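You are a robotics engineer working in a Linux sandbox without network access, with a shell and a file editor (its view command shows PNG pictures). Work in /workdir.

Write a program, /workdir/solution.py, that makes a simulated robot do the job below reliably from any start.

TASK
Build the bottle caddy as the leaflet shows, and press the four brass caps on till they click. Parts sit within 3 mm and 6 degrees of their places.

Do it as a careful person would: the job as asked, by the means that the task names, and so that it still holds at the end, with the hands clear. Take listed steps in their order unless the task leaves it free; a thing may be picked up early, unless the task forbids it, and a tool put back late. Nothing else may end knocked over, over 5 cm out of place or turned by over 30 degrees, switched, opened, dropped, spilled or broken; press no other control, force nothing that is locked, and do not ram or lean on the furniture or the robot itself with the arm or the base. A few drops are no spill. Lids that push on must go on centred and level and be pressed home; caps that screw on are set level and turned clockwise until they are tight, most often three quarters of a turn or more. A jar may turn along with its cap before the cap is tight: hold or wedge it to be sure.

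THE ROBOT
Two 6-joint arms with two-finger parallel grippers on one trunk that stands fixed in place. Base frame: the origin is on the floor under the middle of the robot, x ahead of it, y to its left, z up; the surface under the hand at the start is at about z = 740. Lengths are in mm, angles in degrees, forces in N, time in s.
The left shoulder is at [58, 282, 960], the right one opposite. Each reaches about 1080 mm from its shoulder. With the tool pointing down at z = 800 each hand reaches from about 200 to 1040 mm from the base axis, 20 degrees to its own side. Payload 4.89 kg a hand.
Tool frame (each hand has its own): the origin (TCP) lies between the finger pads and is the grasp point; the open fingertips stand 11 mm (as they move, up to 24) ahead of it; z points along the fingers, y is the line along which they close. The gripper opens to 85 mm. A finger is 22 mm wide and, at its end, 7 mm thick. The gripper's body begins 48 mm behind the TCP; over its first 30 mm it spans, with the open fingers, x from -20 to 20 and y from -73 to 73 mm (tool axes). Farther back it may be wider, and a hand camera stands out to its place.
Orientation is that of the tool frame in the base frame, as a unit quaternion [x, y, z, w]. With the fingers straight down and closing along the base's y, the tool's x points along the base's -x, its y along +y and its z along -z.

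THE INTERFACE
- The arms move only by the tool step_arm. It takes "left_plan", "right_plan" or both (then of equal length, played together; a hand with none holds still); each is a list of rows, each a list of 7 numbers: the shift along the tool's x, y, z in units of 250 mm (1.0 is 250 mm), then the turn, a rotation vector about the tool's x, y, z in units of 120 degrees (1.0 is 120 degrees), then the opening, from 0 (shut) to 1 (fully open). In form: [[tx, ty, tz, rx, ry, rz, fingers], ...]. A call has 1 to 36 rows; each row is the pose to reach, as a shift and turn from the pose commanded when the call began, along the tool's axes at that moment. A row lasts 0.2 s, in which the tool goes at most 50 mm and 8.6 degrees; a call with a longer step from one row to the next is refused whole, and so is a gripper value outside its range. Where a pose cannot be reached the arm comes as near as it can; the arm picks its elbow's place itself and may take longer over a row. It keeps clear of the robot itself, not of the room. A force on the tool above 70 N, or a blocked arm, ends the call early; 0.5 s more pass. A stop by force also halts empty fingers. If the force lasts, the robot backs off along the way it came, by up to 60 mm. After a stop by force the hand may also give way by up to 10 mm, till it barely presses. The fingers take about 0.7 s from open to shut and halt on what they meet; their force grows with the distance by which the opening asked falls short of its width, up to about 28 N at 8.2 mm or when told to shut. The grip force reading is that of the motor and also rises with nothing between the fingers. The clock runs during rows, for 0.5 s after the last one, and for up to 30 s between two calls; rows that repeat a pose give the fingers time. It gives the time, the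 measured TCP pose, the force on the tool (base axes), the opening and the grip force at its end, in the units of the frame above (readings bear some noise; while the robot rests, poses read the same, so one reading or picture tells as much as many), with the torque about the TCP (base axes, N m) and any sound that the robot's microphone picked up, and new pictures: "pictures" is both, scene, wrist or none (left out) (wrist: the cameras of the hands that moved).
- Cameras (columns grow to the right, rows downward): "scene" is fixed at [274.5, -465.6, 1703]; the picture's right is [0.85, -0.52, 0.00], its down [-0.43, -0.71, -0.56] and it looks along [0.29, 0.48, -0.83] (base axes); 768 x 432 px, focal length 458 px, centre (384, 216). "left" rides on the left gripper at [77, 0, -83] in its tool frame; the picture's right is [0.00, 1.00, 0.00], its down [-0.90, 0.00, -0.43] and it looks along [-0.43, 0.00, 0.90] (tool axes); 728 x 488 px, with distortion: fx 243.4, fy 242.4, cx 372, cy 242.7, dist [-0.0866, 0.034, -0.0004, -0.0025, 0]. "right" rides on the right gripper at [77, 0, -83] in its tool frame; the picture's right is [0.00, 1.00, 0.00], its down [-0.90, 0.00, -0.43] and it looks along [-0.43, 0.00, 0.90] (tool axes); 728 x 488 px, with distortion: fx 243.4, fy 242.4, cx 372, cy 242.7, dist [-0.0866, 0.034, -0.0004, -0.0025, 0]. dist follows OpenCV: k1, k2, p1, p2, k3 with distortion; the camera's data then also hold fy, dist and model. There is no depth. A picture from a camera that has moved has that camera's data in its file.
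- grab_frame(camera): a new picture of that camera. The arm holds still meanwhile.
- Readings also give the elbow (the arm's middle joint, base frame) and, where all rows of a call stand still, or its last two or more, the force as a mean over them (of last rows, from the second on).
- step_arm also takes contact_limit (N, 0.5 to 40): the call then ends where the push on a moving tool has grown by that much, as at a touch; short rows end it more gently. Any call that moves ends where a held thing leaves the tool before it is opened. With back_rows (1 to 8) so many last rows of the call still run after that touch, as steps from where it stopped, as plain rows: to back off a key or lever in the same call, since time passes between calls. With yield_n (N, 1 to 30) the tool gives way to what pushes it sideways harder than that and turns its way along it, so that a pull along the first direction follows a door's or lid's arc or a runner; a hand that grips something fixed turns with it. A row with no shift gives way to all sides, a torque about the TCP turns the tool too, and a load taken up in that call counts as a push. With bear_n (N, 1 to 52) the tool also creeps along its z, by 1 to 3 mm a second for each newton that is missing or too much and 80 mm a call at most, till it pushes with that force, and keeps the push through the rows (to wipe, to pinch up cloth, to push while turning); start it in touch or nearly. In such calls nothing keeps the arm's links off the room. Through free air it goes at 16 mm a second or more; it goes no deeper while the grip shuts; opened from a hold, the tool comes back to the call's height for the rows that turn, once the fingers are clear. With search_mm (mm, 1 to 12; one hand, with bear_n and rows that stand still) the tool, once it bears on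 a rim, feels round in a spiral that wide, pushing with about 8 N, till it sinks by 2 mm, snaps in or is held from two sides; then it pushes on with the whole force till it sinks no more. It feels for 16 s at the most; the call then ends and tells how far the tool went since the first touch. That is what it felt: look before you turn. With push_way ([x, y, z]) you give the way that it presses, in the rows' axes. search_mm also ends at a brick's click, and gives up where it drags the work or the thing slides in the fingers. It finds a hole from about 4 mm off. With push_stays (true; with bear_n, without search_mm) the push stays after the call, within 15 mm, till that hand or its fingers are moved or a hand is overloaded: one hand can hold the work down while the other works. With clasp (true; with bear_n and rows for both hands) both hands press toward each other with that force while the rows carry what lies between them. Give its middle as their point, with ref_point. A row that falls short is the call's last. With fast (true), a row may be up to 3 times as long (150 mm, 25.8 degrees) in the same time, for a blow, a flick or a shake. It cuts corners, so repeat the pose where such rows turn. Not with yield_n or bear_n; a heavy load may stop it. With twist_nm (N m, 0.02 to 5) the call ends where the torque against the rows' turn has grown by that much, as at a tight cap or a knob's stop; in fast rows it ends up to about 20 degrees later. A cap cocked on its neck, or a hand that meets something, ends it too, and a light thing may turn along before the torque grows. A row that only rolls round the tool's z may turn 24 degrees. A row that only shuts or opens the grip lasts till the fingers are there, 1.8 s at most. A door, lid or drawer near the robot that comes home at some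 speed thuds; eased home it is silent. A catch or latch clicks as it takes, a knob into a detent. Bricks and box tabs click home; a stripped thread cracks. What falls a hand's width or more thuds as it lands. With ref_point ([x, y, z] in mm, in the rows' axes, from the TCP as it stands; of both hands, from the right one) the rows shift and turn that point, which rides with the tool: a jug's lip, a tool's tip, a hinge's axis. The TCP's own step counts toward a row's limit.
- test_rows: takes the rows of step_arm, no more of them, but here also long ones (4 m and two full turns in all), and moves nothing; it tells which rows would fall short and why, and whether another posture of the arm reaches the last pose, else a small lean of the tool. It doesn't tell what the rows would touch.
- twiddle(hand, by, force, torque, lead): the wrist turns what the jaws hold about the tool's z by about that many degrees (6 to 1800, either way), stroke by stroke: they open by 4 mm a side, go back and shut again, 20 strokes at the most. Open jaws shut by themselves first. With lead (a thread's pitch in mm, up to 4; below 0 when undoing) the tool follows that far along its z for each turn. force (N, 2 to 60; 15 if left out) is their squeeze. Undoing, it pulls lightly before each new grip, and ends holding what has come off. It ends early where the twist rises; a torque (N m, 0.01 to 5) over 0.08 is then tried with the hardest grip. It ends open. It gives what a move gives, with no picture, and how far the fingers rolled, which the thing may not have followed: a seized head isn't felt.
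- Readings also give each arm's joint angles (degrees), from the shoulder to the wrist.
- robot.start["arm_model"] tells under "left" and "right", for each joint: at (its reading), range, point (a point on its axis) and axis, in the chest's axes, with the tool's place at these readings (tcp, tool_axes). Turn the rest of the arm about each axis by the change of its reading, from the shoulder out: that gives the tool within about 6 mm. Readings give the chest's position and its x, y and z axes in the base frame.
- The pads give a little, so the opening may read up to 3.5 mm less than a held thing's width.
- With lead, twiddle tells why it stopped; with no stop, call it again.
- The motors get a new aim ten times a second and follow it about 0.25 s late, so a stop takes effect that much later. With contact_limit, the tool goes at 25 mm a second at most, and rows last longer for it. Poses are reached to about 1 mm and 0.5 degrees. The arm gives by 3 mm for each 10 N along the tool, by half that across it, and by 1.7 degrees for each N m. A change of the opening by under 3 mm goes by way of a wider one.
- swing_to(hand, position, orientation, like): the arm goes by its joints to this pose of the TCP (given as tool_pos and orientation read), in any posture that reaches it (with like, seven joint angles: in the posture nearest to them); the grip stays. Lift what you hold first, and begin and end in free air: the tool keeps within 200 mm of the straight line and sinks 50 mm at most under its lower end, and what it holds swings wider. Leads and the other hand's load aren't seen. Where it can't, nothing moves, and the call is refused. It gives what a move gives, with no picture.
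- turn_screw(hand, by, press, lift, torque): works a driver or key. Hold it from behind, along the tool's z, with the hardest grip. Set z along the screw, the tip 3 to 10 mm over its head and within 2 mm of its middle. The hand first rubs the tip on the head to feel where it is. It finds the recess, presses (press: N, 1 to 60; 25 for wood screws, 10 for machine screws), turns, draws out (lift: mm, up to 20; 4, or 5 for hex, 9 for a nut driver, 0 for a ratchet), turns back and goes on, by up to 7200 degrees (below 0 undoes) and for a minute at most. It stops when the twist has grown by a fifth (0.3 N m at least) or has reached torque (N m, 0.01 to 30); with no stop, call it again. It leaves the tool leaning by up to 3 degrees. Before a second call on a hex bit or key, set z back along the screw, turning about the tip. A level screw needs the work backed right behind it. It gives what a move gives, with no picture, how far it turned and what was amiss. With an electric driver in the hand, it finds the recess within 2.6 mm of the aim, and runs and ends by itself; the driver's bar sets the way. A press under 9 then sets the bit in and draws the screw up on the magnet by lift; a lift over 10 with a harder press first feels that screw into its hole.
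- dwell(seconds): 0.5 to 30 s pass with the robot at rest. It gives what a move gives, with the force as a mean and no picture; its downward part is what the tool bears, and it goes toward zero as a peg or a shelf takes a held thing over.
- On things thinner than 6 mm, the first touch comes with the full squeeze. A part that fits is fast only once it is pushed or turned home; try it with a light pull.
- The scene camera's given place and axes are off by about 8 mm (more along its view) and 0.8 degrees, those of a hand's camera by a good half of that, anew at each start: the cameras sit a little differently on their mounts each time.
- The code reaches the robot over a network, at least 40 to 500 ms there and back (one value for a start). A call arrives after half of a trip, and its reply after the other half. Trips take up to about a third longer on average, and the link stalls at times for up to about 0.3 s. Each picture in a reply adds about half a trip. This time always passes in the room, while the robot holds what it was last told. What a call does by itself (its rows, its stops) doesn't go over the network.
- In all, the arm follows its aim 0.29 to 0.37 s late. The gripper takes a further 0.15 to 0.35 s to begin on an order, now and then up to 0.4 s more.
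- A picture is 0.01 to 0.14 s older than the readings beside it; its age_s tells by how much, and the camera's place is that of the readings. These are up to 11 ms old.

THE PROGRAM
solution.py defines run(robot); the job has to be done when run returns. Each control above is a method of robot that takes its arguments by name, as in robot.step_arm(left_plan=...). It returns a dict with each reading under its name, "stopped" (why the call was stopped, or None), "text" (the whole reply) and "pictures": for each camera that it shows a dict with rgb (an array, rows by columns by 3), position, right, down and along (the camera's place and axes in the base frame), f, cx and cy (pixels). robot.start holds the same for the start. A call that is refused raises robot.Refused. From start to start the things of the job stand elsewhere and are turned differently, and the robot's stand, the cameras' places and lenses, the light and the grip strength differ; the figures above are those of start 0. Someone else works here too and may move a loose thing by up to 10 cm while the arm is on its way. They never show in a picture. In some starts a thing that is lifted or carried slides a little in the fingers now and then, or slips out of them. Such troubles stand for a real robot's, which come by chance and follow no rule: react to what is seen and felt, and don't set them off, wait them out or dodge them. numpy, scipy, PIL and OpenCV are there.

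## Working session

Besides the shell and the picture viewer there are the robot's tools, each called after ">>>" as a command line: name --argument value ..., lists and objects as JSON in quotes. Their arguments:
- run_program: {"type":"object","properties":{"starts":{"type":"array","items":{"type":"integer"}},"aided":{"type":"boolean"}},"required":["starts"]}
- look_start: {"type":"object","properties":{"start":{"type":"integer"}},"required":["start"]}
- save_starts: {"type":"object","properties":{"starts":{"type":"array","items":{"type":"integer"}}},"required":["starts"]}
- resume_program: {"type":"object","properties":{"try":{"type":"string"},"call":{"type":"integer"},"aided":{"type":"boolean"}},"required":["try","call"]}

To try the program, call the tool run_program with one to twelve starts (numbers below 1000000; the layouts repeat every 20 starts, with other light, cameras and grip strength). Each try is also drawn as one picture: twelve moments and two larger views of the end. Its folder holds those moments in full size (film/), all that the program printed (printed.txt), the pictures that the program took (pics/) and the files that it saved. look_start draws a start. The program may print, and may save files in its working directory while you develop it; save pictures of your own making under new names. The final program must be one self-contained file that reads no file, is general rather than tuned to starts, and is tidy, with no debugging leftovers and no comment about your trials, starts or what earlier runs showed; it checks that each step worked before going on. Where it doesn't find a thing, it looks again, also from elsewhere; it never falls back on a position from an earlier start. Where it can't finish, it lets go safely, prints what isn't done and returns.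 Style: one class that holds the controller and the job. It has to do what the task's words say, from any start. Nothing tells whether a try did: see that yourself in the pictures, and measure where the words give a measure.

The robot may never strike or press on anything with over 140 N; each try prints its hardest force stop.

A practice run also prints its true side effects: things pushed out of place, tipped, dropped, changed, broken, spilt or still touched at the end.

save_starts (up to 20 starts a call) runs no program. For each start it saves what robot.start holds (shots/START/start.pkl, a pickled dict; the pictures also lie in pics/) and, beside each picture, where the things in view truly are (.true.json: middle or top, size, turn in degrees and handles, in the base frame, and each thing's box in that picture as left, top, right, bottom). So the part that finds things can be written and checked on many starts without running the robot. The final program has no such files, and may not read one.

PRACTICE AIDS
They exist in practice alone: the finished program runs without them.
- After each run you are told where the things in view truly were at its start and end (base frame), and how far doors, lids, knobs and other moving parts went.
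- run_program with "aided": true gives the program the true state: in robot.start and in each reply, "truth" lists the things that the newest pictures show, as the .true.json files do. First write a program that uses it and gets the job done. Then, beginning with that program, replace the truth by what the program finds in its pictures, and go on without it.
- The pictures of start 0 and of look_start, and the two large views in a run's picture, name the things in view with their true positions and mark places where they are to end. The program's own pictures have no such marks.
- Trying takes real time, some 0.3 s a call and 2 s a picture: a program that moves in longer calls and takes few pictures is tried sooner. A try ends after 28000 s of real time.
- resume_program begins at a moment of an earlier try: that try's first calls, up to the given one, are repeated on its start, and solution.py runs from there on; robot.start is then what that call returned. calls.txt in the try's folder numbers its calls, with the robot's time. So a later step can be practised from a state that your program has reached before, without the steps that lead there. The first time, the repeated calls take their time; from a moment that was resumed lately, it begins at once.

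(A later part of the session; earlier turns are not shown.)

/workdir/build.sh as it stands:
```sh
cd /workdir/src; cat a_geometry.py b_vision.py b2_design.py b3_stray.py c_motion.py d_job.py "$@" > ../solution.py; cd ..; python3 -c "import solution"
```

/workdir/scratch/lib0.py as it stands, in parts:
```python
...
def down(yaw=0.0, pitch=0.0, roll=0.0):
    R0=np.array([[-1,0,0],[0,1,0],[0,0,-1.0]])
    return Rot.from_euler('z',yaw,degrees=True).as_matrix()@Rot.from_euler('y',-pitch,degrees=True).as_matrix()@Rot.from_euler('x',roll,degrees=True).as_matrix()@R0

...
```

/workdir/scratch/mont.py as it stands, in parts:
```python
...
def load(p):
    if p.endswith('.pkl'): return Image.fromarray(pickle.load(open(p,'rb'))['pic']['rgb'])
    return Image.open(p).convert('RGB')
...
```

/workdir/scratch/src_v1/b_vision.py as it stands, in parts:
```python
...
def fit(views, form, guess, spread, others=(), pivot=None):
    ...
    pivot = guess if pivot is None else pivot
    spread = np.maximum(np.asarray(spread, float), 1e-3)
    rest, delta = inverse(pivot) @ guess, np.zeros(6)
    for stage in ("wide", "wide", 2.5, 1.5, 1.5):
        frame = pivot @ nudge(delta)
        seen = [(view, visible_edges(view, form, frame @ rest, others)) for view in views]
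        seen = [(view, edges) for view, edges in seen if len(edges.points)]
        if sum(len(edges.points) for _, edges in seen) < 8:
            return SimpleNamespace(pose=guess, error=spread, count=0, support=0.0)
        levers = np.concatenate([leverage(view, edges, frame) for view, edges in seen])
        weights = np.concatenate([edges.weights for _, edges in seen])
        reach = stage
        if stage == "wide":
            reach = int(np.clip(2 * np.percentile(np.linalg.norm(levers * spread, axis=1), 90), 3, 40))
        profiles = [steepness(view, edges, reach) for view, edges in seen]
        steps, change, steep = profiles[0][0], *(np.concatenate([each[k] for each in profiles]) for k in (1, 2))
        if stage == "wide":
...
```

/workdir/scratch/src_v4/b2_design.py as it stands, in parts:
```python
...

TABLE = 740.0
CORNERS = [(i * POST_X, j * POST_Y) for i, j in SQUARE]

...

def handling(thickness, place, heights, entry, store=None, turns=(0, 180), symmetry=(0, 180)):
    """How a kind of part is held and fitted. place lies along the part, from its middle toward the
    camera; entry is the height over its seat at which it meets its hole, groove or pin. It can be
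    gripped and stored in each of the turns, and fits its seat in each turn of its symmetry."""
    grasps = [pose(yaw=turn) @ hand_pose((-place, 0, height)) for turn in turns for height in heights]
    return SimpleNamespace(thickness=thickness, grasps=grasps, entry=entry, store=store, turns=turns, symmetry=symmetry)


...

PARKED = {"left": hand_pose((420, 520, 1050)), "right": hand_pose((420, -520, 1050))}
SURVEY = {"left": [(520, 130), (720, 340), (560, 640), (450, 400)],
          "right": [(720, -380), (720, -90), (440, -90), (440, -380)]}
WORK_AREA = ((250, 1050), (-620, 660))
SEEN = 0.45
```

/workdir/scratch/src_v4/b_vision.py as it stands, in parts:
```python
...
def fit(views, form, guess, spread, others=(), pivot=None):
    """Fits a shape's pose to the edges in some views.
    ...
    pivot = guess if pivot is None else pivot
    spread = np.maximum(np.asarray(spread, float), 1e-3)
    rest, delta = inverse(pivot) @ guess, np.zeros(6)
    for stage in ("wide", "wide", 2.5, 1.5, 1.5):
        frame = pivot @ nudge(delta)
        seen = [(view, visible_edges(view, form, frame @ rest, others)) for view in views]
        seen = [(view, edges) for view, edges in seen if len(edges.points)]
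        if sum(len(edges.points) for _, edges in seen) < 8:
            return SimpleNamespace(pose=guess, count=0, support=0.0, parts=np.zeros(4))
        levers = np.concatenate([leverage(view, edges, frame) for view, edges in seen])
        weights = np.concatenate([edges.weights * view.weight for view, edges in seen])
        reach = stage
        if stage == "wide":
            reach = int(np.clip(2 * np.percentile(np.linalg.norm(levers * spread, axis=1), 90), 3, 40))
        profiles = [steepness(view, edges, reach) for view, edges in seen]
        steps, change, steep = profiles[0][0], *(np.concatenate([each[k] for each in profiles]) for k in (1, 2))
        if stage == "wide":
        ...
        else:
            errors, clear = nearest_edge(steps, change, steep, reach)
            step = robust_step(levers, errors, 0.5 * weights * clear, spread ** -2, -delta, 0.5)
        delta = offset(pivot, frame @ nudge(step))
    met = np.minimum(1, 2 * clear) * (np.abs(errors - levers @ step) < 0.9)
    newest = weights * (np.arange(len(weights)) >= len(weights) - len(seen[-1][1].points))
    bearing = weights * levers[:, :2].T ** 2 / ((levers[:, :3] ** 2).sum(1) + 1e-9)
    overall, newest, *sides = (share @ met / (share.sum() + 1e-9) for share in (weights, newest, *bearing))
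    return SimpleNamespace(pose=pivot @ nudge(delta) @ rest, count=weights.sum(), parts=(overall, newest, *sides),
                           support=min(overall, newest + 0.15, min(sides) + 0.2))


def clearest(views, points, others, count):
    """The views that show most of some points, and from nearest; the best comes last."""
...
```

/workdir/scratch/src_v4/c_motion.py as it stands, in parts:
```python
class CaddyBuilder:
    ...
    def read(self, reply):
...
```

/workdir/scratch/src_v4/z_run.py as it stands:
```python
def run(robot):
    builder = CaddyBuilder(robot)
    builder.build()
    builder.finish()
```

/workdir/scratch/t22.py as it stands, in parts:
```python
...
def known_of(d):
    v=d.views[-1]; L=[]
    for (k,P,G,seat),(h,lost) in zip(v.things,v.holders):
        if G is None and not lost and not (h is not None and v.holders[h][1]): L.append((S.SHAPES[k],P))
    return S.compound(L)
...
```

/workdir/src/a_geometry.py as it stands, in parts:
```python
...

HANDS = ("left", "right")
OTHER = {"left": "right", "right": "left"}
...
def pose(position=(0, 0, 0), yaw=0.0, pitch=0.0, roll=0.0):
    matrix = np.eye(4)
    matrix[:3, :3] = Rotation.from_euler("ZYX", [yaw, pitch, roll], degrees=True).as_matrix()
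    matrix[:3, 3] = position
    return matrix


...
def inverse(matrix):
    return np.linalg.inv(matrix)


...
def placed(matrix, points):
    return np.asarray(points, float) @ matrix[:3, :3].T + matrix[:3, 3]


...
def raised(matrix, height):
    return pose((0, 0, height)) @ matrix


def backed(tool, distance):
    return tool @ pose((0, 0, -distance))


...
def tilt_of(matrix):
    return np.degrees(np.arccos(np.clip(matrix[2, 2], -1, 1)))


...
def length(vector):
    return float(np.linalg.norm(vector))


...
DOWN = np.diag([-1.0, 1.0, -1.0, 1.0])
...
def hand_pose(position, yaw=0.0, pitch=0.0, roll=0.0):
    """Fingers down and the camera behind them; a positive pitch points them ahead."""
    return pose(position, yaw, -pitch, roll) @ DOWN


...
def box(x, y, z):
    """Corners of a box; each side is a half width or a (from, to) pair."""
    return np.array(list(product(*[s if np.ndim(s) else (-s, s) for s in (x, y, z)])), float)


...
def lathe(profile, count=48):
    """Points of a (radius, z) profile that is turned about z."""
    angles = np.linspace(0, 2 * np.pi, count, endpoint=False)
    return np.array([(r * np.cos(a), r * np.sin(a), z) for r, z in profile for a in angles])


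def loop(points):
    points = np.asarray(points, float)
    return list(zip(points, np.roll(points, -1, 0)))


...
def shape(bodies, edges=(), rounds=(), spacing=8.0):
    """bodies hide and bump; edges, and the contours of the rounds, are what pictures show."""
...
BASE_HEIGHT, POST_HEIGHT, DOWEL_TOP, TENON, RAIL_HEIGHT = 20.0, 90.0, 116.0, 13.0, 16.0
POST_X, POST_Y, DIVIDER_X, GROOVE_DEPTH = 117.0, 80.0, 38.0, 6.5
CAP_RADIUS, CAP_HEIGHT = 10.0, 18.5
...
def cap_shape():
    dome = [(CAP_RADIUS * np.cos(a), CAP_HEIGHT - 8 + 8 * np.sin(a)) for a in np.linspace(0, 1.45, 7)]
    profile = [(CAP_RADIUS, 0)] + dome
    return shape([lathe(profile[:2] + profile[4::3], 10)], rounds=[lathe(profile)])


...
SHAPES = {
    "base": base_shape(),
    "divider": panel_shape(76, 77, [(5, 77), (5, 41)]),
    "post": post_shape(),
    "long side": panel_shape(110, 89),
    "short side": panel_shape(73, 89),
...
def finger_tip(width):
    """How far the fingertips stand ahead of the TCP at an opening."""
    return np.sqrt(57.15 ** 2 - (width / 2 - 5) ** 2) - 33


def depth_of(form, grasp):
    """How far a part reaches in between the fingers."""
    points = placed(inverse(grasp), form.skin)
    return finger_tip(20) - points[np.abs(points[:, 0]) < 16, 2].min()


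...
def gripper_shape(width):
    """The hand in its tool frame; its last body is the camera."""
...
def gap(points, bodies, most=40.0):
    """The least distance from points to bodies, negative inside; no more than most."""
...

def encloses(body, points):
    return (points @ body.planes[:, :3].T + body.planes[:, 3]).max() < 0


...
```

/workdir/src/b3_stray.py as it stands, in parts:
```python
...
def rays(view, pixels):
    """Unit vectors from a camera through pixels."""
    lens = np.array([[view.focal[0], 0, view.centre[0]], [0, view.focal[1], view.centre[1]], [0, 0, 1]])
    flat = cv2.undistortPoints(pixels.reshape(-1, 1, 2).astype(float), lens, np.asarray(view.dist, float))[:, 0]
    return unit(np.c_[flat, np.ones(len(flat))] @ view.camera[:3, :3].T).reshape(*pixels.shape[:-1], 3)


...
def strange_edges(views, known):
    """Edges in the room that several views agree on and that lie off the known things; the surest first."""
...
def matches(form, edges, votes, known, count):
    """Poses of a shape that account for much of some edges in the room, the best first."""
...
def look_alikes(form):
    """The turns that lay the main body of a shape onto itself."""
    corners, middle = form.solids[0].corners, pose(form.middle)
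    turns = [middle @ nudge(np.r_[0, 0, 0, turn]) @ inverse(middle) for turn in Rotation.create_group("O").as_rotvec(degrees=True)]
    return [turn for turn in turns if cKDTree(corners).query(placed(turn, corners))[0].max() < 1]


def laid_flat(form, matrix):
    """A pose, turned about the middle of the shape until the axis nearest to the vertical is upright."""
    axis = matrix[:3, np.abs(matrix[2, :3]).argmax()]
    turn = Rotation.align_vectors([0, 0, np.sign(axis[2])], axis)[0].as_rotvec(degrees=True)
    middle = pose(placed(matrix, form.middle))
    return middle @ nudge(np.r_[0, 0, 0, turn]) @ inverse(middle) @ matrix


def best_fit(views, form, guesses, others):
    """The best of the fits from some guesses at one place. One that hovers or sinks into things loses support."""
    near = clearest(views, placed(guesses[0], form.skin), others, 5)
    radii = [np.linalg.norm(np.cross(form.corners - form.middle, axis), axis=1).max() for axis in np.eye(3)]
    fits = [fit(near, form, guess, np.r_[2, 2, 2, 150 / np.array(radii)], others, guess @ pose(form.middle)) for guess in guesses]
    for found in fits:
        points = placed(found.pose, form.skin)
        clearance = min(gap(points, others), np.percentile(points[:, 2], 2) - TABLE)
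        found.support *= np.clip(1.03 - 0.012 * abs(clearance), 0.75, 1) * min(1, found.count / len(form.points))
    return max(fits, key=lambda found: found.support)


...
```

View /workdir/scratch/a.png

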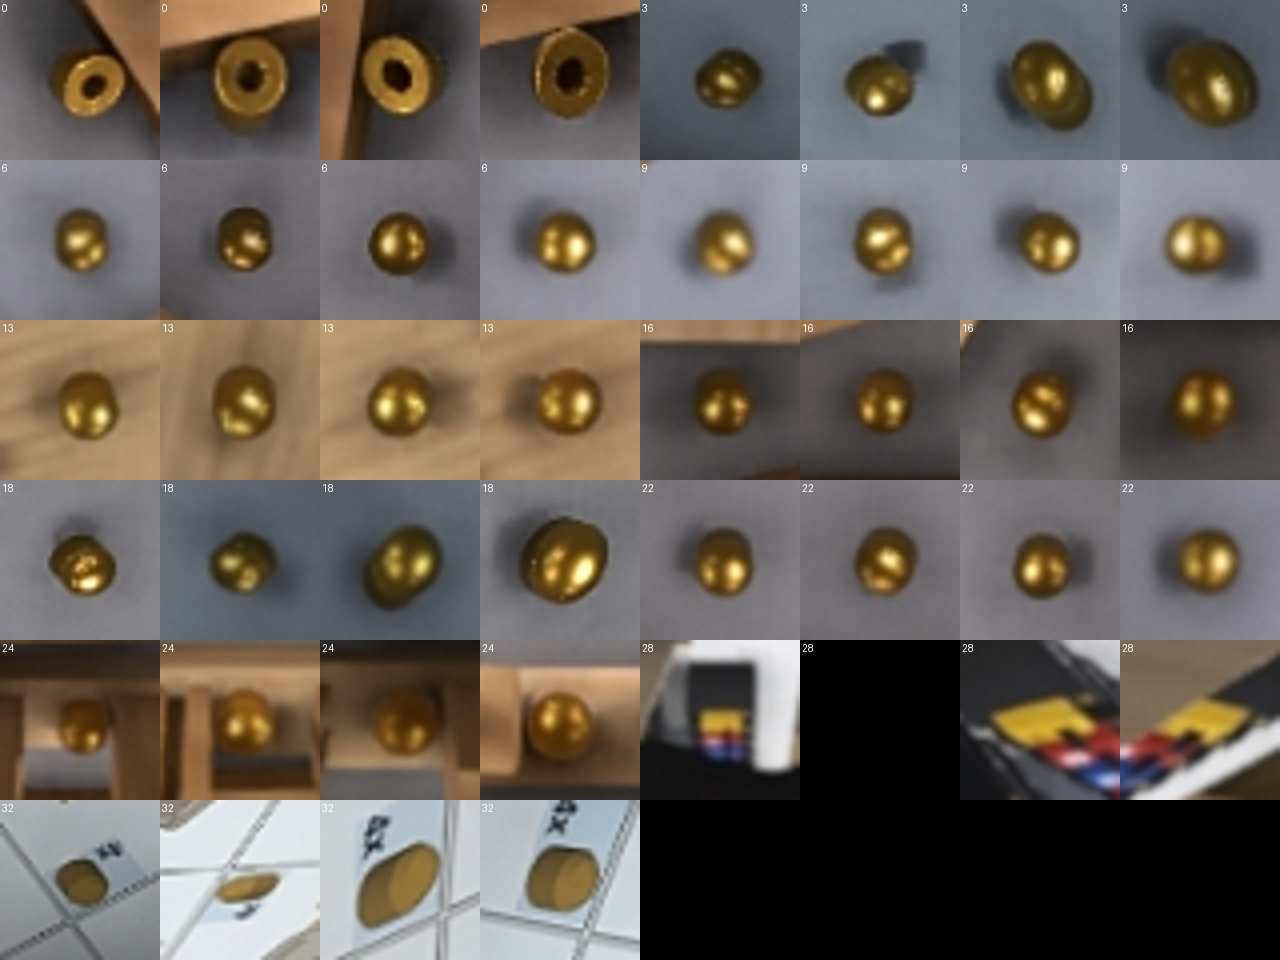

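```bash
cd /workdir && ls runs | tr '\n' ' '; echo; cat > scratch/t24.py <<'E'
from off import *
import os
for r in sorted(glob.glob('/workdir/runs/'+sys.argv[1]+'_*')):
    if not os.path.exists(r+'/metas.pkl'): continue
    M=pickle.load(open(r+'/metas.pkl','rb')); seen={}; out=[]
    for m in M:
        for t in m.get('truth') or []:
            if abs(t['foot_top_z'][0]-740)<1.5 and t['tilt']<3:
                L=seen.setdefault(t['name'],[]); c=np.array(t['centre'])
                if all(np.linalg.norm(c-o)>6 for o in L):
                    if L and m['time']>20: out.append('%s t%.0f(%s) moved %.0f'%(t['name'],m['time'],m['tag'],min(np.linalg.norm(c-o) for o in L)))
                    L.append(c)
    print(os.path.basename(r),out[:6])
E
cd scratch; python3 t24.py '0[01][0189]'; grep -h 'TROUBLE' ../runs/0{08,09,10}*/printed.txt | cut -d' ' -f3- | sort | uniq -c
```

```text
002_start0 003_start0 004_start0 005_start0 005_start13 005_start4 006_start0 006_start15 006_start2 006_start4 007_start2 008_start0 009_start21 009_start29 009_start33 009_start38 010_start41 010_start43 010_start45 010_start46 010_start47 010_start48 010_start50 010_start51 010_start52 010_start54 010_start56 010_start57 011_start60 011_start61 011_start62 011_start63 011_start64 011_start65 011_start66 011_start67 011_start69 011_start72 011_start75 011_start78 
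009_start21 []
009_start29 ['post cap t61(cal) moved 156', 'short rail t334(post) moved 398']
009_start33 ['short rail t178(divider) moved 205']
009_start38 []
010_start41 ['long rail t978(long rail) moved 67']
010_start43 []
010_start45 ['caddy base t218(divider) moved 15', 'caddy base t261(divider) moved 11']
010_start46 []
010_start47 ['short rail t971(short rail) moved 47']
010_start48 ['post cap t103(cal) moved 330', 'post cap t103(cal) moved 302', 'long rail t781(long rail) moved 79']
010_start50 []
010_start51 []
010_start52 []
010_start54 []
010_start56 ['post cap t96(cal) moved 77', 'post cap t96(cal) moved 317']
010_start57 []
011_start60 []
011_start61 []
011_start62 []
011_start63 []
011_start64 ['short rail t305(carry) moved 63']
011_start65 ['long rail t399(drop) moved 365']
011_start66 []
011_start67 []
011_start69 []
011_start72 []
011_start75 []
011_start78 []
      4 divider TROUBLE it does not sit well
      3 divider TROUBLE it slipped out of the fingers
      1 handle TROUBLE it did not go in
      1 handle TROUBLE it slipped out of the fingers
      2 long rail TROUBLE it is not where it was
      1 long rail TROUBLE it slipped out of the fingers
      2 long rail TROUBLE the fingers did not get hold of it
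      1 long side TROUBLE it did not go in
     15 long side TROUBLE the hand found no free way
      1 short rail TROUBLE it is not where it was
      1 short rail TROUBLE the fingers did not get hold of it
      5 short side TROUBLE it did not go in
```

```bash
cd /workdir && python3 - <<'E'
import re
def edit(path,*pairs):
    s=open(path).read()
    for a,b in pairs:
        assert s.count(a)==1,(path,a,s.count(a))
        s=s.replace(a,b)
    open(path,'w').write(s)

edit('src/a_geometry.py',
('''    dome = [(CAP_RADIUS * np.cos(a)''','''    """A short cylinder with a dome on top and a hole below."""
    dome = [(CAP_RADIUS * np.cos(a)'''),
('''    return shape([lathe(profile[:2] + profile[4::3], 10)], rounds=[lathe(profile)])''',
 '''    underside = loop(lathe([(CAP_RADIUS, 0)], 20)) + loop(lathe([(4, 0)], 12))
    return shape([lathe(profile[:2] + profile[4::3], 12)], underside, [lathe(profile)])'''),
('''def encloses(body, points):''','''def clearance(points, bodies):
    """The gap between points and the table or some bodies."""
    return min(gap(points, bodies), points[:, 2].min() - TABLE)


def encloses(body, points):'''),
('''HANDS = ("left", "right")''','''TABLE = 740.0
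HANDS = ("left", "right")'''),
('''    return finger_tip(20) - points[np.abs(points[:, 0]) < 16, 2].min()''','''    return finger_tip(20) - points[np.abs(points[:, 0]) < 16, 2].min(initial=20)'''),
)

s=open('src/b2_design.py').read()
s=s.replace("TABLE = 740.0\n","")
a=s.index("def handling("); b=s.index("PARKED =")
s=s[:a]+'''def grasp(matrix, thickness, cost):
    """The hand's pose in a part's frame, what lies between the pads there, and how poor a hold that is."""
    return SimpleNamespace(pose=matrix, thickness=thickness, cost=cost)


def handling(thickness, place, heights, entry, zones, store=None, turns=(0, 180), symmetry=(0, 180)):
    """How a kind of part is held and fitted.

    It is taken to its seat by the usual grasps: from above, at some heights and at a place along it, from
    its middle toward the camera. entry is the height over the seat at which it meets its hole, groove or
    pin. It can be gripped and stored in each of the turns, and fits its seat in each turn of its symmetry.
    zones are the blocks of it, as a pose and a size, that can be pinched along their y in other ways.
    """
    grasps = [grasp(pose(yaw=turn) @ hand_pose((-place, 0, height)), thickness, 0.3 * (height - min(heights)))
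              for turn in turns for height in heights]
    return SimpleNamespace(thickness=thickness, grasps=grasps, entry=entry, zones=zones, store=store,
                           turns=[pose(yaw=turn) for turn in turns], symmetry=[pose(yaw=turn) for turn in symmetry])


def zone(height, long, thick, high):
    """A block with its middle at a height, for pinches across its thickness and, if the jaws span it, its height."""
    return [(pose((0, 0, height), roll=roll), size) for roll, size in ((0, (long, thick, high)), (90, (long, high, thick)))
            if size[1] < 80]


AROUND = range(0, 360, 30)
HANDLING = {
    "divider": handling(6, 0, (63, 73), GROOVE_DEPTH, zone(38.5, 152, 6, 77), "rack"),
    "post": handling(24, 0, [76], TENON, [(pose((0, 0, 45), yaw), (24, 24, 90)) for yaw in (0, 90)], "stand",
                     turns=(0, 90, 180, 270), symmetry=[0]),
    "long side": handling(6, 10, [75], POST_HEIGHT, zone(44.5, 220, 6, 89), "rack"),
    "short side": handling(6, 0, [75], POST_HEIGHT, zone(44.5, 146, 6, 89), "rack"),
    "handle": handling(9, 0, [166], 89, zone(44.5, 226, 9, 89) + zone(120, 150, 9, 60)[:1] + zone(188.5, 100, 9, 23), "rack"),
    "long rail": handling(24, 15, [25.5], DOWEL_TOP - POST_HEIGHT, zone(8, 209, 24, 16)),
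    "short rail": handling(24, 32, [25.5], DOWEL_TOP - POST_HEIGHT - 8, zone(8, 135, 24, 16)),
    "cap": handling(20, 0, [26], DOWEL_TOP - POST_HEIGHT - RAIL_HEIGHT,
                    [(pose((0, 0, 4), yaw), (10, 20, 13)) for yaw in AROUND[:6]], turns=AROUND, symmetry=AROUND),
}
STORE_DEPTH = {"rack": 21.0, "stand": TENON, None: 0.0}

# How a part may be put down, the best first. A side is the same upside down. A cap that is gripped
# aslant is let go just above the table, and one that was upside down is first laid on its side.
UPSIDE_DOWN = pose((0, 0, 89), pitch=180)
STANCES = {"long side": [pose(), UPSIDE_DOWN], "short side": [pose(), UPSIDE_DOWN],
           "cap": [pose(), pose((0, 0, 7)), pose((0, 0, CAP_RADIUS + 2), pitch=90)]}
MOST_TILT = 62.0
PAD = np.array(list(product(np.arange(-10, 11, 2), [0], np.arange(-35, 0, 2))), float)


def pinches(kind, *stances):
    """The grasps of a kind of part that suit some stances, each its pose and the level it rests on; the best first."""
    form, found = SHAPES[kind], {}
    weight = 6e-6 * ConvexHull(form.corners).volume
    for frame, (long, thickness, high) in HANDLING[kind].zones:
        spots = [np.linspace(12 - size / 2, size / 2 - 12, int(size / 22)) if size > 48 else [0] for size in (long, high)]
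        fingertips = box(11, thickness / 2 + 14, (0, 0))
        for pitch in range(0, 360, 15):
            tilts = np.array([tilt_of(matrix @ frame @ pose(pitch=pitch) @ DOWN) for matrix, _ in stances])
            for x, z, depth in product(*spots, (18, 4)) if tilts.max() < MOST_TILT else ():
                tip = frame @ backed(pose((x, 0, z), pitch=pitch), -depth)
                sunk = [floor + 1.5 - placed(matrix @ tip, fingertips)[:, 2].min() for matrix, floor in stances]
                tip = backed(tip, max(0, *(sunk / np.cos(np.radians(tilts)))))
                pad = placed(inverse(frame) @ tip, PAD)
                pad = placed(frame, pad[(np.abs(pad[:, 0]) < long / 2) & (np.abs(pad[:, 2]) < high / 2)])
                tool = backed(tip, finger_tip(thickness))
                if len(pad) > 8 and gap(placed(inverse(tool), form.skin), gripper_shape(opening_for(thickness)).solids) > 2:
                    cost = (50 + 0.6 * weight * length(pad.mean(0) - form.middle)) / np.sqrt(len(pad)) + (tilts ** 2).sum() / 900
                    found[tuple(tool.round().flat), pitch] = [grasp(tool @ pose(yaw=yaw), thickness, cost) for yaw in (0, 180)]
    return sorted(sum(found.values(), []), key=lambda each: each.cost)


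def opening_for(thickness, slack=14):
    return min(85, round(thickness + slack))


'''+s[b:]
s=s.replace('''WORK_AREA =''','''MEETINGS = [pose((480, y, z), yaw) for z in (1020, 1080, 1140) for y in (0, -150, 150) for yaw in (0, -30, 30)]
WORK_AREA =''')
open('src/b2_design.py','w').write(s)

s=open('src/b3_stray.py').read()
a=s.index("def best_fit(")
s=s[:a]+'''def rested(kind, matrix):
    """A fitted pose, made level and set on the table where it nearly is so, and the right way up if that is all the same."""
    form = SHAPES[kind]
    flat = laid_flat(form, matrix)
    if np.abs(placed(flat, form.corners) - placed(matrix, form.corners)).max() < (4 if kind == "cap" else 1.5):
        matrix = flat
    if "side" in kind and tilt_of(matrix) > 90:
        matrix = matrix @ UPSIDE_DOWN
    height = placed(matrix, form.corners)[:, 2].min() - TABLE
    return raised(matrix, -height) if abs(height) < 3 else matrix


def close_fit(views, form, guess, spread, others):
    """A fit to the clearest views that loses support if they show little of the shape."""
    found = fit(clearest(views, placed(guess, form.skin), others, 5), form, guess, spread, others, guess @ pose(form.middle))
    found.support *= min(1, found.count / len(form.points))
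    return found


def best_fit(views, form, guesses, others):
    """The best of the fits from some guesses, with all freedom to turn. One that hovers or sinks into things loses support."""
    radii = np.array([np.linalg.norm(np.cross(form.corners - form.middle, axis), axis=1).max() for axis in np.eye(3)])
    fits = [close_fit(views, form, guess, np.r_[2, 2, 2, 150 / radii], others) for guess in guesses]
    for found in fits:
        found.support *= np.clip(1.03 - 0.012 * abs(clearance(placed(found.pose, form.skin), others)), 0.75, 1)
    return max(fits, key=lambda found: found.support)


def stray_wood(views, form, known):
    """Fits of a wooden part that may lie anyhow."""
    guesses = matches(form, *strange_edges(views, known), known, 10)
    fits = [best_fit(views, form, [guess, laid_flat(form, guess)], known.solids) for guess in guesses]
    fits = sorted(fits, key=lambda found: -found.support)[:2]
    return [best_fit(views, form, [found.pose @ turn for turn in look_alikes(form)], known.solids) for found in fits]


def brass_spots(view):
    """Rays to the small brassy patches of a picture, and how much each stands out."""
    rgb = view.rgb.astype(np.float32)
    tint = (rgb[..., 1] - rgb[..., 2]) / (rgb.sum(2) + 30)
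    spots = cv2.GaussianBlur(tint, (0, 0), 4) - cv2.GaussianBlur(tint, (0, 0), 11)
    rows, columns = np.nonzero(spots == cv2.dilate(spots, np.ones((15, 15))))
    best = np.argsort(-spots[rows, columns])[:25]
    return SimpleNamespace(eye=view.camera[:3, 3], sights=rays(view, np.c_[columns, rows][best]), strengths=spots[rows, columns][best])


def brass_places(views, known):
    """Points at which several views show something small and brassy, off the known things; the surest first."""
    spots, points, places = [brass_spots(view) for view in views], [], []
    for a, b in combinations(spots, 2):
        across = np.cross(np.cross(a.sights[:, None], b.sights), b.sights)
        reach = (across @ (b.eye - a.eye)) / ((across * a.sights[:, None]).sum(2) + 1e-9)
        points.append((a.eye + reach[..., None] * a.sights[:, None])[reach > 50])
    points = np.concatenate(points)
    points = points[(points[:, 2] > TABLE + 2) & (points[:, 2] < TABLE + 160)]
    misses = [np.linalg.norm(np.cross((points - each.eye)[:, None], each.sights), axis=2) for each in spots]
    votes = sum((np.exp(-0.5 * (miss / 3.5) ** 2) * each.strengths).max(1) for miss, each in zip(misses, spots))
    for point in points[np.argsort(-votes)[:300]]:
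        if all(length(point - other) > 15 for other in places) and 3 < clearance(point[None], known.solids) < 22:
            places.append(point)
    return places


def stray_caps(views, form, known):
    """Fits of a cap that may stand upright or upside down, or lie on its side."""
    fits = []
    for place in brass_places(views, known)[:3]:
        turns = [pose(), pose(pitch=180)] + [pose(yaw=yaw, pitch=90) for yaw in range(0, 360, 45)]
        guesses = [min((raised(pose(place) @ turn @ pose((0, 0, -9)), height) for height in range(-12, 6)),
                       key=lambda guess: abs(clearance(placed(guess, form.corners), known.solids))) for turn in turns]
        fits.append(best_fit(views, form, guesses, known.solids))
    return fits
'''
open('src/b3_stray.py','w').write(s)
edit('src/b_vision.py',
('count=0, support=0.0, parts=np.zeros(4))','count=0, support=0.0)'),
('count=weights.sum(), parts=(overall, newest, *sides),','count=weights.sum(),'))
E
sh build.sh z_run.py; cat > scratch/t23.py <<'E'
from t22 import *
ims=[]
for i,d in enumerate(D):
    if d.kind!='cap': continue
    t=time.time(); known=known_of(d); form=S.SHAPES['cap']; F=S.stray_caps(d.views,form,known)
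    print(i,d.run[-2:],'%.1fs'%(time.time()-t),[(f.pose[:3,3].round().tolist(),round(S.tilt_of(f.pose)),round(float(f.support),2),int(f.count)) for f in F])
    f=F[0]; c=S.placed(f.pose,(0,0,9))
    print('    ',[round(float(S.best_fit(d.views,form,[S.pose(c)@T@S.pose((0,0,-9))],known.solids).support),2) for T in [S.pose(),S.pose(pitch=180)]+[S.pose(yaw=y,pitch=90) for y in range(0,360,45)]])
E
cd scratch; python3 t23.py
```

```text
0 60 8.3s [([577.0, -20.0, 759.0], 175, 0.88, 349), ([626.0, -223.0, 761.0], 75, 0.39, 255), ([578.0, -20.0, 748.0], 6, 0.68, 305)]
     [0.77, 0.88, 0.65, 0.62, 0.65, 0.61, 0.54, 0.59, 0.64, 0.58]
3 61 7.1s [([779.0, -244.0, 740.0], 1, 0.96, 277), ([888.0, 87.0, 818.0], 86, 0.57, 128), ([725.0, -300.0, 758.0], 177, 0.56, 153)]
     [0.96, 0.79, 0.71, 0.63, 0.54, 0.72, 0.74, 0.59, 0.73, 0.75]
6 62 7.6s [([400.0, -92.0, 741.0], 2, 0.84, 300), ([445.0, -399.0, 762.0], 91, 0.49, 160), ([520.0, -220.0, 749.0], 75, 0.71, 67)]
     [0.83, 0.73, 0.66, 0.78, 0.64, 0.72, 0.82, 0.7, 0.66, 0.68]
9 63 9.9s [([430.0, -111.0, 741.0], 6, 0.87, 307), ([420.0, -270.0, 769.0], 96, 0.37, 264), ([551.0, -309.0, 760.0], 81, 0.39, 266)]
     [0.88, 0.75, 0.65, 0.71, 0.73, 0.75, 0.81, 0.69, 0.71, 0.62]
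13 64 9.8s [([429.0, 130.0, 761.0], 6, 0.87, 249), ([750.0, 118.0, 815.0], 13, 0.52, 206), ([554.0, -31.0, 762.0], 91, 0.34, 245)]
     [0.88, 0.83, 0.75, 0.69, 0.7, 0.74, 0.8, 0.78, 0.78, 0.7]
16 65 10.0s [([514.0, 194.0, 747.0], 93, 0.78, 238), ([466.0, -29.0, 749.0], 94, 0.52, 165), ([798.0, -38.0, 757.0], 119, 0.38, 294)]
     [0.75, 0.65, 0.55, 0.45, 0.42, 0.51, 0.77, 0.67, 0.64, 0.59]
18 66 10.4s [([369.0, -462.0, 740.0], 1, 0.91, 286), ([452.0, -399.0, 754.0], 93, 0.46, 229), ([454.0, -499.0, 756.0], 167, 0.53, 121)]
     [0.94, 0.78, 0.73, 0.64, 0.63, 0.65, 0.63, 0.76, 0.73, 0.57]
22 67 9.2s [([442.0, -40.0, 741.0], 4, 0.86, 298), ([711.0, -89.0, 871.0], 82, 0.33, 145), ([503.0, -289.0, 758.0], 85, 0.45, 143)]
     [0.84, 0.78, 0.76, 0.7, 0.62, 0.7, 0.83, 0.77, 0.72, 0.67]
24 69 9.2s [([554.0, -199.0, 761.0], 3, 0.73, 196), ([566.0, -344.0, 766.0], 92, 0.41, 225), ([409.0, -141.0, 765.0], 93, 0.39, 246)]
     [0.67, 0.58, 0.46, 0.58, 0.56, 0.56, 0.61, 0.59, 0.54, 0.56]
28 72 8.6s [([685.0, -119.0, 761.0], 91, 0.43, 268), ([462.0, -68.0, 763.0], 87, 0.39, 227), ([491.0, -206.0, 757.0], 93, 0.49, 253)]
     [0.38, 0.4, 0.44, 0.33, 0.33, 0.52, 0.47, 0.28, 0.33, 0.44]
32 75 8.7s [([736.0, 189.0, 818.0], 73, 0.47, 265), ([341.0, 30.0, 757.0], 64, 0.45, 177), ([750.0, -22.0, 824.0], 167, 0.47, 411)]
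     [0.41, 0.38, 0.47, 0.41, 0.43, 0.45, 0.48, 0.48, 0.44, 0.41]
```

```bash
cd /workdir && cat build.sh && wc -l src/*.py && cat src/a_geometry.py
```

```text
cd /workdir/src; cat a_geometry.py b_vision.py b2_design.py b3_stray.py c_motion.py d_job.py "$@" > ../solution.py; cd ..; python3 -c "import solution"
   352 src/a_geometry.py
   105 src/b2_design.py
   207 src/b3_stray.py
   279 src/b_vision.py
   242 src/c_motion.py
   515 src/d_job.py
    53 src/dev_drop.py
   130 src/dev_log.py
     6 src/z_run.py
  1889 total
"""Builds the bottle caddy of the leaflet with two arms.

Every part has a known shape. It is found by fitting that shape's edges to the
pictures of the hand cameras, which are first calibrated on the caddy's base.
Poses are 4 x 4 matrices; lengths are in mm, angles in degrees, forces in N.
"""
from functools import lru_cache
from itertools import combinations, islice, product
from types import SimpleNamespace

import cv2
import numpy as np
from scipy.ndimage import distance_transform_edt, gaussian_filter1d
from scipy.spatial import ConvexHull, cKDTree
from scipy.spatial.transform import Rotation

TABLE = 740.0
HANDS = ("left", "right")
OTHER = {"left": "right", "right": "left"}
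SIDE = {"left": 1, "right": -1}
SQUARE = ((-1, -1), (1, -1), (1, 1), (-1, 1))


# ---------------------------------------------------------------- poses

def pose(position=(0, 0, 0), yaw=0.0, pitch=0.0, roll=0.0):
    matrix = np.eye(4)
    matrix[:3, :3] = Rotation.from_euler("ZYX", [yaw, pitch, roll], degrees=True).as_matrix()
    matrix[:3, 3] = position
    return matrix


def nudge(delta):
    """The pose given by a shift and a rotation vector."""
    matrix = np.eye(4)
    matrix[:3, :3] = Rotation.from_rotvec(delta[3:6], degrees=True).as_matrix()
    matrix[:3, 3] = delta[:3]
    return matrix


def inverse(matrix):
    return np.linalg.inv(matrix)


def offset(start, end):
    """Shift and rotation vector from one pose to another, in the axes of the first."""
    step = inverse(start) @ end
    return np.r_[step[:3, 3], Rotation.from_matrix(step[:3, :3]).as_rotvec(degrees=True)]


def placed(matrix, points):
    return np.asarray(points, float) @ matrix[:3, :3].T + matrix[:3, 3]


def shifted(matrix, shift):
    return pose(shift) @ matrix


def raised(matrix, height):
    return pose((0, 0, height)) @ matrix


def backed(tool, distance):
    return tool @ pose((0, 0, -distance))


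def yaw_of(matrix):
    """The turn about the vertical that is left once the tilt is taken out."""
    return np.degrees(np.arctan2(matrix[1, 0] - matrix[0, 1], matrix[0, 0] + matrix[1, 1]))


def tilt_of(matrix):
    return np.degrees(np.arccos(np.clip(matrix[2, 2], -1, 1)))


def wrapped(angle):
    return (angle + 180) % 360 - 180


def levelled(matrix):
    return pose(matrix[:3, 3], yaw_of(matrix))


def length(vector):
    return float(np.linalg.norm(vector))


def unit(vectors):
    return vectors / (np.linalg.norm(vectors, axis=-1, keepdims=True) + 1e-12)


DOWN = np.diag([-1.0, 1.0, -1.0, 1.0])
MOUNT = pose((76.85, 0, -83.07), pitch=-25.44) @ pose(yaw=90)


def hand_pose(position, yaw=0.0, pitch=0.0, roll=0.0):
    """Fingers down and the camera behind them; a positive pitch points them ahead."""
    return pose(position, yaw, -pitch, roll) @ DOWN


def looking_at(point, azimuth, distance, rise):
    """The hand's pose for a view of a point from a side and from above, clear of the fingers."""
    tool = hand_pose((0, 0, 0), azimuth + 180, np.degrees(np.arctan2(distance, rise)) - 20)
    eye = point + placed(pose(yaw=azimuth), (distance, 0, rise))
    return shifted(tool, eye - (tool @ MOUNT)[:3, 3])


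# ---------------------------------------------------------------- shapes

def box(x, y, z):
    """Corners of a box; each side is a half width or a (from, to) pair."""
    return np.array(list(product(*[s if np.ndim(s) else (-s, s) for s in (x, y, z)])), float)


def slab(outline, half):
    """Corners of an (x, z) outline that is given a thickness along y."""
    return np.array([(x, y, z) for x, z in outline for y in (-half, half)], float)


def lathe(profile, count=48):
    """Points of a (radius, z) profile that is turned about z."""
    angles = np.linspace(0, 2 * np.pi, count, endpoint=False)
    return np.array([(r * np.cos(a), r * np.sin(a), z) for r, z in profile for a in angles])


def loop(points):
    points = np.asarray(points, float)
    return list(zip(points, np.roll(points, -1, 0)))


def rectangle(x, y, half_x, half_y, z):
    return loop([(x + i * half_x, y + j * half_y, z) for i, j in SQUARE])


def prism(points, shift):
    """Edges of a flat outline that is swept along a shift."""
    points = np.asarray(points, float)
    return loop(points) + loop(points + shift) + [(p, p + shift) for p in points]


def board(outline, half):
    return prism([(x, -half, z) for x, z in outline], (0, 2 * half, 0))


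def mirrored(half_outline):
    return half_outline + [(-x, z) for x, z in reversed(half_outline)]


def solid(corners):
    """A convex body, as its corners and the planes of its faces."""
    hull = ConvexHull(corners)
    return SimpleNamespace(corners=corners[hull.vertices], planes=np.unique(hull.equations.round(4), axis=0),
                           triangles=corners[hull.simplices])


def skin(solids, spacing):
    """Points that cover the surface of some bodies."""
    points = []
    for a, b, c in np.concatenate([body.triangles for body in solids]):
        n = int(max(length(b - a), length(c - a), length(c - b)) / spacing) + 1
        i, j = np.nonzero(np.add.outer(np.arange(n + 1), np.arange(n + 1)) <= n)
        points.append(a + np.outer(i, b - a) / n + np.outer(j, c - a) / n)
    points = np.concatenate(points)
    first = np.unique(np.round(points / (0.6 * spacing)), axis=0, return_index=True)[1]
    return np.concatenate([points[first]] + [body.corners for body in solids])


def along_edges(edges, spacing=3.0, inset=1.5):
    """Points on edges, clear of their ends, and the edges' directions there."""
    points, directions = [np.zeros((0, 3))], [np.zeros((0, 3))]
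    for a, b in edges:
        size = length(b - a)
        count = int((size - 2 * inset) / spacing) + 1
        steps = np.linspace(inset, size - inset, count) / size if count > 1 else [0.5]
        points.append(a + np.outer(steps, b - a))
        directions.append(np.tile((b - a) / size, (len(steps), 1)))
    return np.concatenate(points), np.concatenate(directions)


def shape(bodies, edges=(), rounds=(), spacing=8.0):
    """bodies hide and bump; edges, and the contours of the rounds, are what pictures show."""
    solids = [solid(np.asarray(corners, float)) for corners in bodies]
    points, directions = along_edges(edges)
    return SimpleNamespace(solids=solids, corners=np.concatenate([body.corners for body in solids]),
                           middle=solids[0].corners.mean(0), skin=skin(solids, spacing),
                           edges=np.array(edges), points=points, directions=directions, rounds=rounds)


# The origin of the base is the middle of its top, that of a post the middle of its
# shoulder, with the grooves toward +x and +y, and that of the rest the middle of the foot.
BASE_HEIGHT, POST_HEIGHT, DOWEL_TOP, TENON, RAIL_HEIGHT = 20.0, 90.0, 116.0, 13.0, 16.0
POST_X, POST_Y, DIVIDER_X, GROOVE_DEPTH = 117.0, 80.0, 38.0, 6.5
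CAP_RADIUS, CAP_HEIGHT = 10.0, 18.5


def block_shape(half_x, half_y, height):
    corners = [(i * half_x, j * half_y, 0) for i, j in SQUARE]
    return shape([box(half_x, half_y, (0, height))], prism(corners, (0, 0, height)))


def base_shape():
    edges = prism([(i * 133.6, j * 96.6, 0) for i, j in SQUARE], (0, 0, -BASE_HEIGHT))
    for side in (-1, 1):
        edges += rectangle(side * DIVIDER_X, 0, 3.8, 76.9, 0)
        edges += rectangle(side * POST_X, POST_Y, 6.8, 6.8, 0) + rectangle(side * POST_X, -POST_Y, 6.8, 6.8, 0)
    return shape([box(133.6, 96.6, (-BASE_HEIGHT, 0))], edges)


def post_shape():
    section = [(-12, -12), (12, -12), (12, -3.6), (6, -3.6), (6, 3.6), (12, 3.6), (12, 12),
               (3.6, 12), (3.6, 6), (-3.6, 6), (-3.6, 12), (-12, 12)]
    edges = prism([(x, y, 0) for x, y in section], (0, 0, POST_HEIGHT))
    edges += [(np.array([x, y, 0.0]), np.array([x, y, 2 - TENON])) for x in (-6, 6) for y in (-6, 6)]
    edges += rectangle(0, 0, 4, 4, -TENON)
    dowel = [(4, POST_HEIGHT), (4, DOWEL_TOP - 1.5), (2.8, DOWEL_TOP)]
    tenon = np.r_[box(6, 6, (2 - TENON, 0)), box(4, 4, (-TENON, 0))]
    return shape([box(12, 12, (0, POST_HEIGHT)), lathe(dowel, 8), tenon], edges, [lathe(dowel)])


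def panel_shape(half, height, notch=()):
    return shape([box(half, 3, (0, height))], board(mirrored([(half, 0), (half, height), *notch]), 3))


def handle_shape():
    upper = [(101, 89), (63, 188), (52, 200)]
    outline = mirrored([(34.5, 0), (34.5, 35), (41.5, 35), (41.5, 0), (113, 0), (113, 89), *upper])
    hole = mirrored([(38, 151), (43, 156), (43, 172), (38, 177)])
    return shape([box(113, 4.5, (0, 89)), slab(mirrored(upper), 4.5)], board(outline, 4.5) + board(hole, 4.5))


def rail_shape(span, lap_below):
    """A rail whose ends are half as high as its middle, with a hole in each."""
    low, high = (0, 8) if lap_below else (8, 16)
    side = ([(span + 12, 0), (span + 12, 8), (span - 12.5, 8), (span - 12.5, 16)] if lap_below else
            [(span - 12.5, 0), (span - 12.5, 8), (span + 12, 8), (span + 12, 16)])
    edges = board(mirrored(side), 12)
    for x, z in product((-span, span), (low, high)):
        edges += loop(lathe([(4.6, z)], 16) + (x, 0, 0))
    return shape([box(span - 12.5, 12, (0, 16)), box(span + 12, 12, (low, high))], edges)


def cap_shape():
    """A short cylinder with a dome on top and a hole below."""
    dome = [(CAP_RADIUS * np.cos(a), CAP_HEIGHT - 8 + 8 * np.sin(a)) for a in np.linspace(0, 1.45, 7)]
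    profile = [(CAP_RADIUS, 0)] + dome
    underside = loop(lathe([(CAP_RADIUS, 0)], 20)) + loop(lathe([(4, 0)], 12))
    return shape([lathe(profile[:2] + profile[4::3], 12)], underside, [lathe(profile)])


def leaflet_shape():
    """A sheet that leans back on a prop, from its foot toward +x."""
    sheet = [(0, -210, 0), (0, 210, 0), (148.5, 210, 257), (148.5, -210, 257)]
    return shape([slab([(0, 0), (148.5, 257), (200, 0)], 210)], loop(sheet))


SHAPES = {
    "base": base_shape(),
    "divider": panel_shape(76, 77, [(5, 77), (5, 41)]),
    "post": post_shape(),
    "long side": panel_shape(110, 89),
    "short side": panel_shape(73, 89),
    "handle": handle_shape(),
    "long rail": rail_shape(POST_X, True),
    "short rail": rail_shape(POST_Y, False),
    "cap": cap_shape(),
    "rack": block_shape(131, 50, 31),
    "stand": block_shape(115, 18, 20),
    "leaflet": leaflet_shape(),
    "finished caddy": shape([box(130, 93, (0, DOWEL_TOP + 10)), box(113, 5, (0, 200))]),
}


def finger_tip(width):
    """How far the fingertips stand ahead of the TCP at an opening."""
    return np.sqrt(57.15 ** 2 - (width / 2 - 5) ** 2) - 33


def depth_of(form, grasp):
    """How far a part reaches in between the fingers."""
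    points = placed(inverse(grasp), form.skin)
    return finger_tip(20) - points[np.abs(points[:, 0]) < 16, 2].min(initial=20)


@lru_cache(maxsize=None)
def gripper_shape(width):
    """The hand in its tool frame; its last body is the camera."""
    inner, tip = width / 2, finger_tip(width)
    elbow = (61 + 12 * (width / 85) ** 2, -64 - 14 * width / 85)
    bodies = [box(16, 24, (-97, -48)), lathe([(39, -95), (39, -170), (46, -172), (46, -290)], 12),
              box((-56, -28), 20, (-126, -80))]
    for side in (-1, 1):
        link = [(14, inner, tip - 38), (14, inner + 14, tip - 38), (14, inner + 27, tip - 45),
                (14, *elbow), (14, elbow[0], elbow[1] - 12), (20, inner + 3, tip - 62), (20, 7, -88), (20, 30, -100)]
        bodies.append(np.r_[box(11, (inner, inner + 7), (tip - 38, tip)),
                            box(11, (inner, inner + 13), (tip - 38, tip - 6))] * (1, side, 1))
        bodies.append([(i * x, side * y, z) for x, y, z in link for i in (-1, 1)])
    bodies.append(slab([(38, -128), (70, -88), (90, -68), (104, -68), (120, -150), (38, -150)], 21))
    return shape(bodies, spacing=6.0)


def bodies_of(form, matrix):
    """The bodies of a shape, put at a pose."""
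    back = inverse(matrix)
    return [SimpleNamespace(corners=placed(matrix, body.corners), planes=body.planes @ back) for body in form.solids]


def compound(pieces):
    """One shape out of several, each at a pose."""
    return SimpleNamespace(solids=[body for form, matrix in pieces for body in bodies_of(form, matrix)],
                           points=np.concatenate([placed(matrix, form.points) for form, matrix in pieces]),
                           directions=np.concatenate([form.directions @ matrix[:3, :3].T for form, matrix in pieces]),
                           rounds=[placed(matrix, cloud) for form, matrix in pieces for cloud in form.rounds])


def gap(points, bodies, most=40.0):
    """The least distance from points to bodies, negative inside; no more than most."""
    low, high = points.min(0) - most, points.max(0) + most
    least = most
    for body in bodies:
        start, end = body.corners.min(0), body.corners.max(0)
        if (start < high).all() and (end > low).all():
            near = points[((points > start - most) & (points < end + most)).all(1)]
            if len(near):
                by_planes = (near @ body.planes[:, :3].T + body.planes[:, 3]).max(1)
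                by_bounds = np.linalg.norm(np.maximum(0, np.maximum(start - near, near - end)), axis=1)
                least = min(least, np.where(by_bounds > 0, np.maximum(by_planes, by_bounds), by_planes).min())
    return least


def clearance(points, bodies):
    """The gap between points and the table or some bodies."""
    return min(gap(points, bodies), points[:, 2].min() - TABLE)


def encloses(body, points):
    return (points @ body.planes[:, :3].T + body.planes[:, 3]).max() < 0


def hidden(eye, points, bodies, margin):
    """Which points lie behind the bodies, grown by a margin, as seen from the eye."""
    covered = np.zeros(len(points), bool)
    rays = points - eye
    for body in bodies:
        room = margin - (body.planes[:, :3] @ eye + body.planes[:, 3])
        rate = rays @ body.planes[:, :3].T
        rate[np.abs(rate) < 1e-9] = 1e-9
        share = room / rate
        enter = np.where(rate < 0, share, 0).max(1)
        leave = np.where(rate > 0, share, 1).min(1)
        covered |= np.maximum(enter, 0) < np.minimum(leave, 1)
    return covered
```

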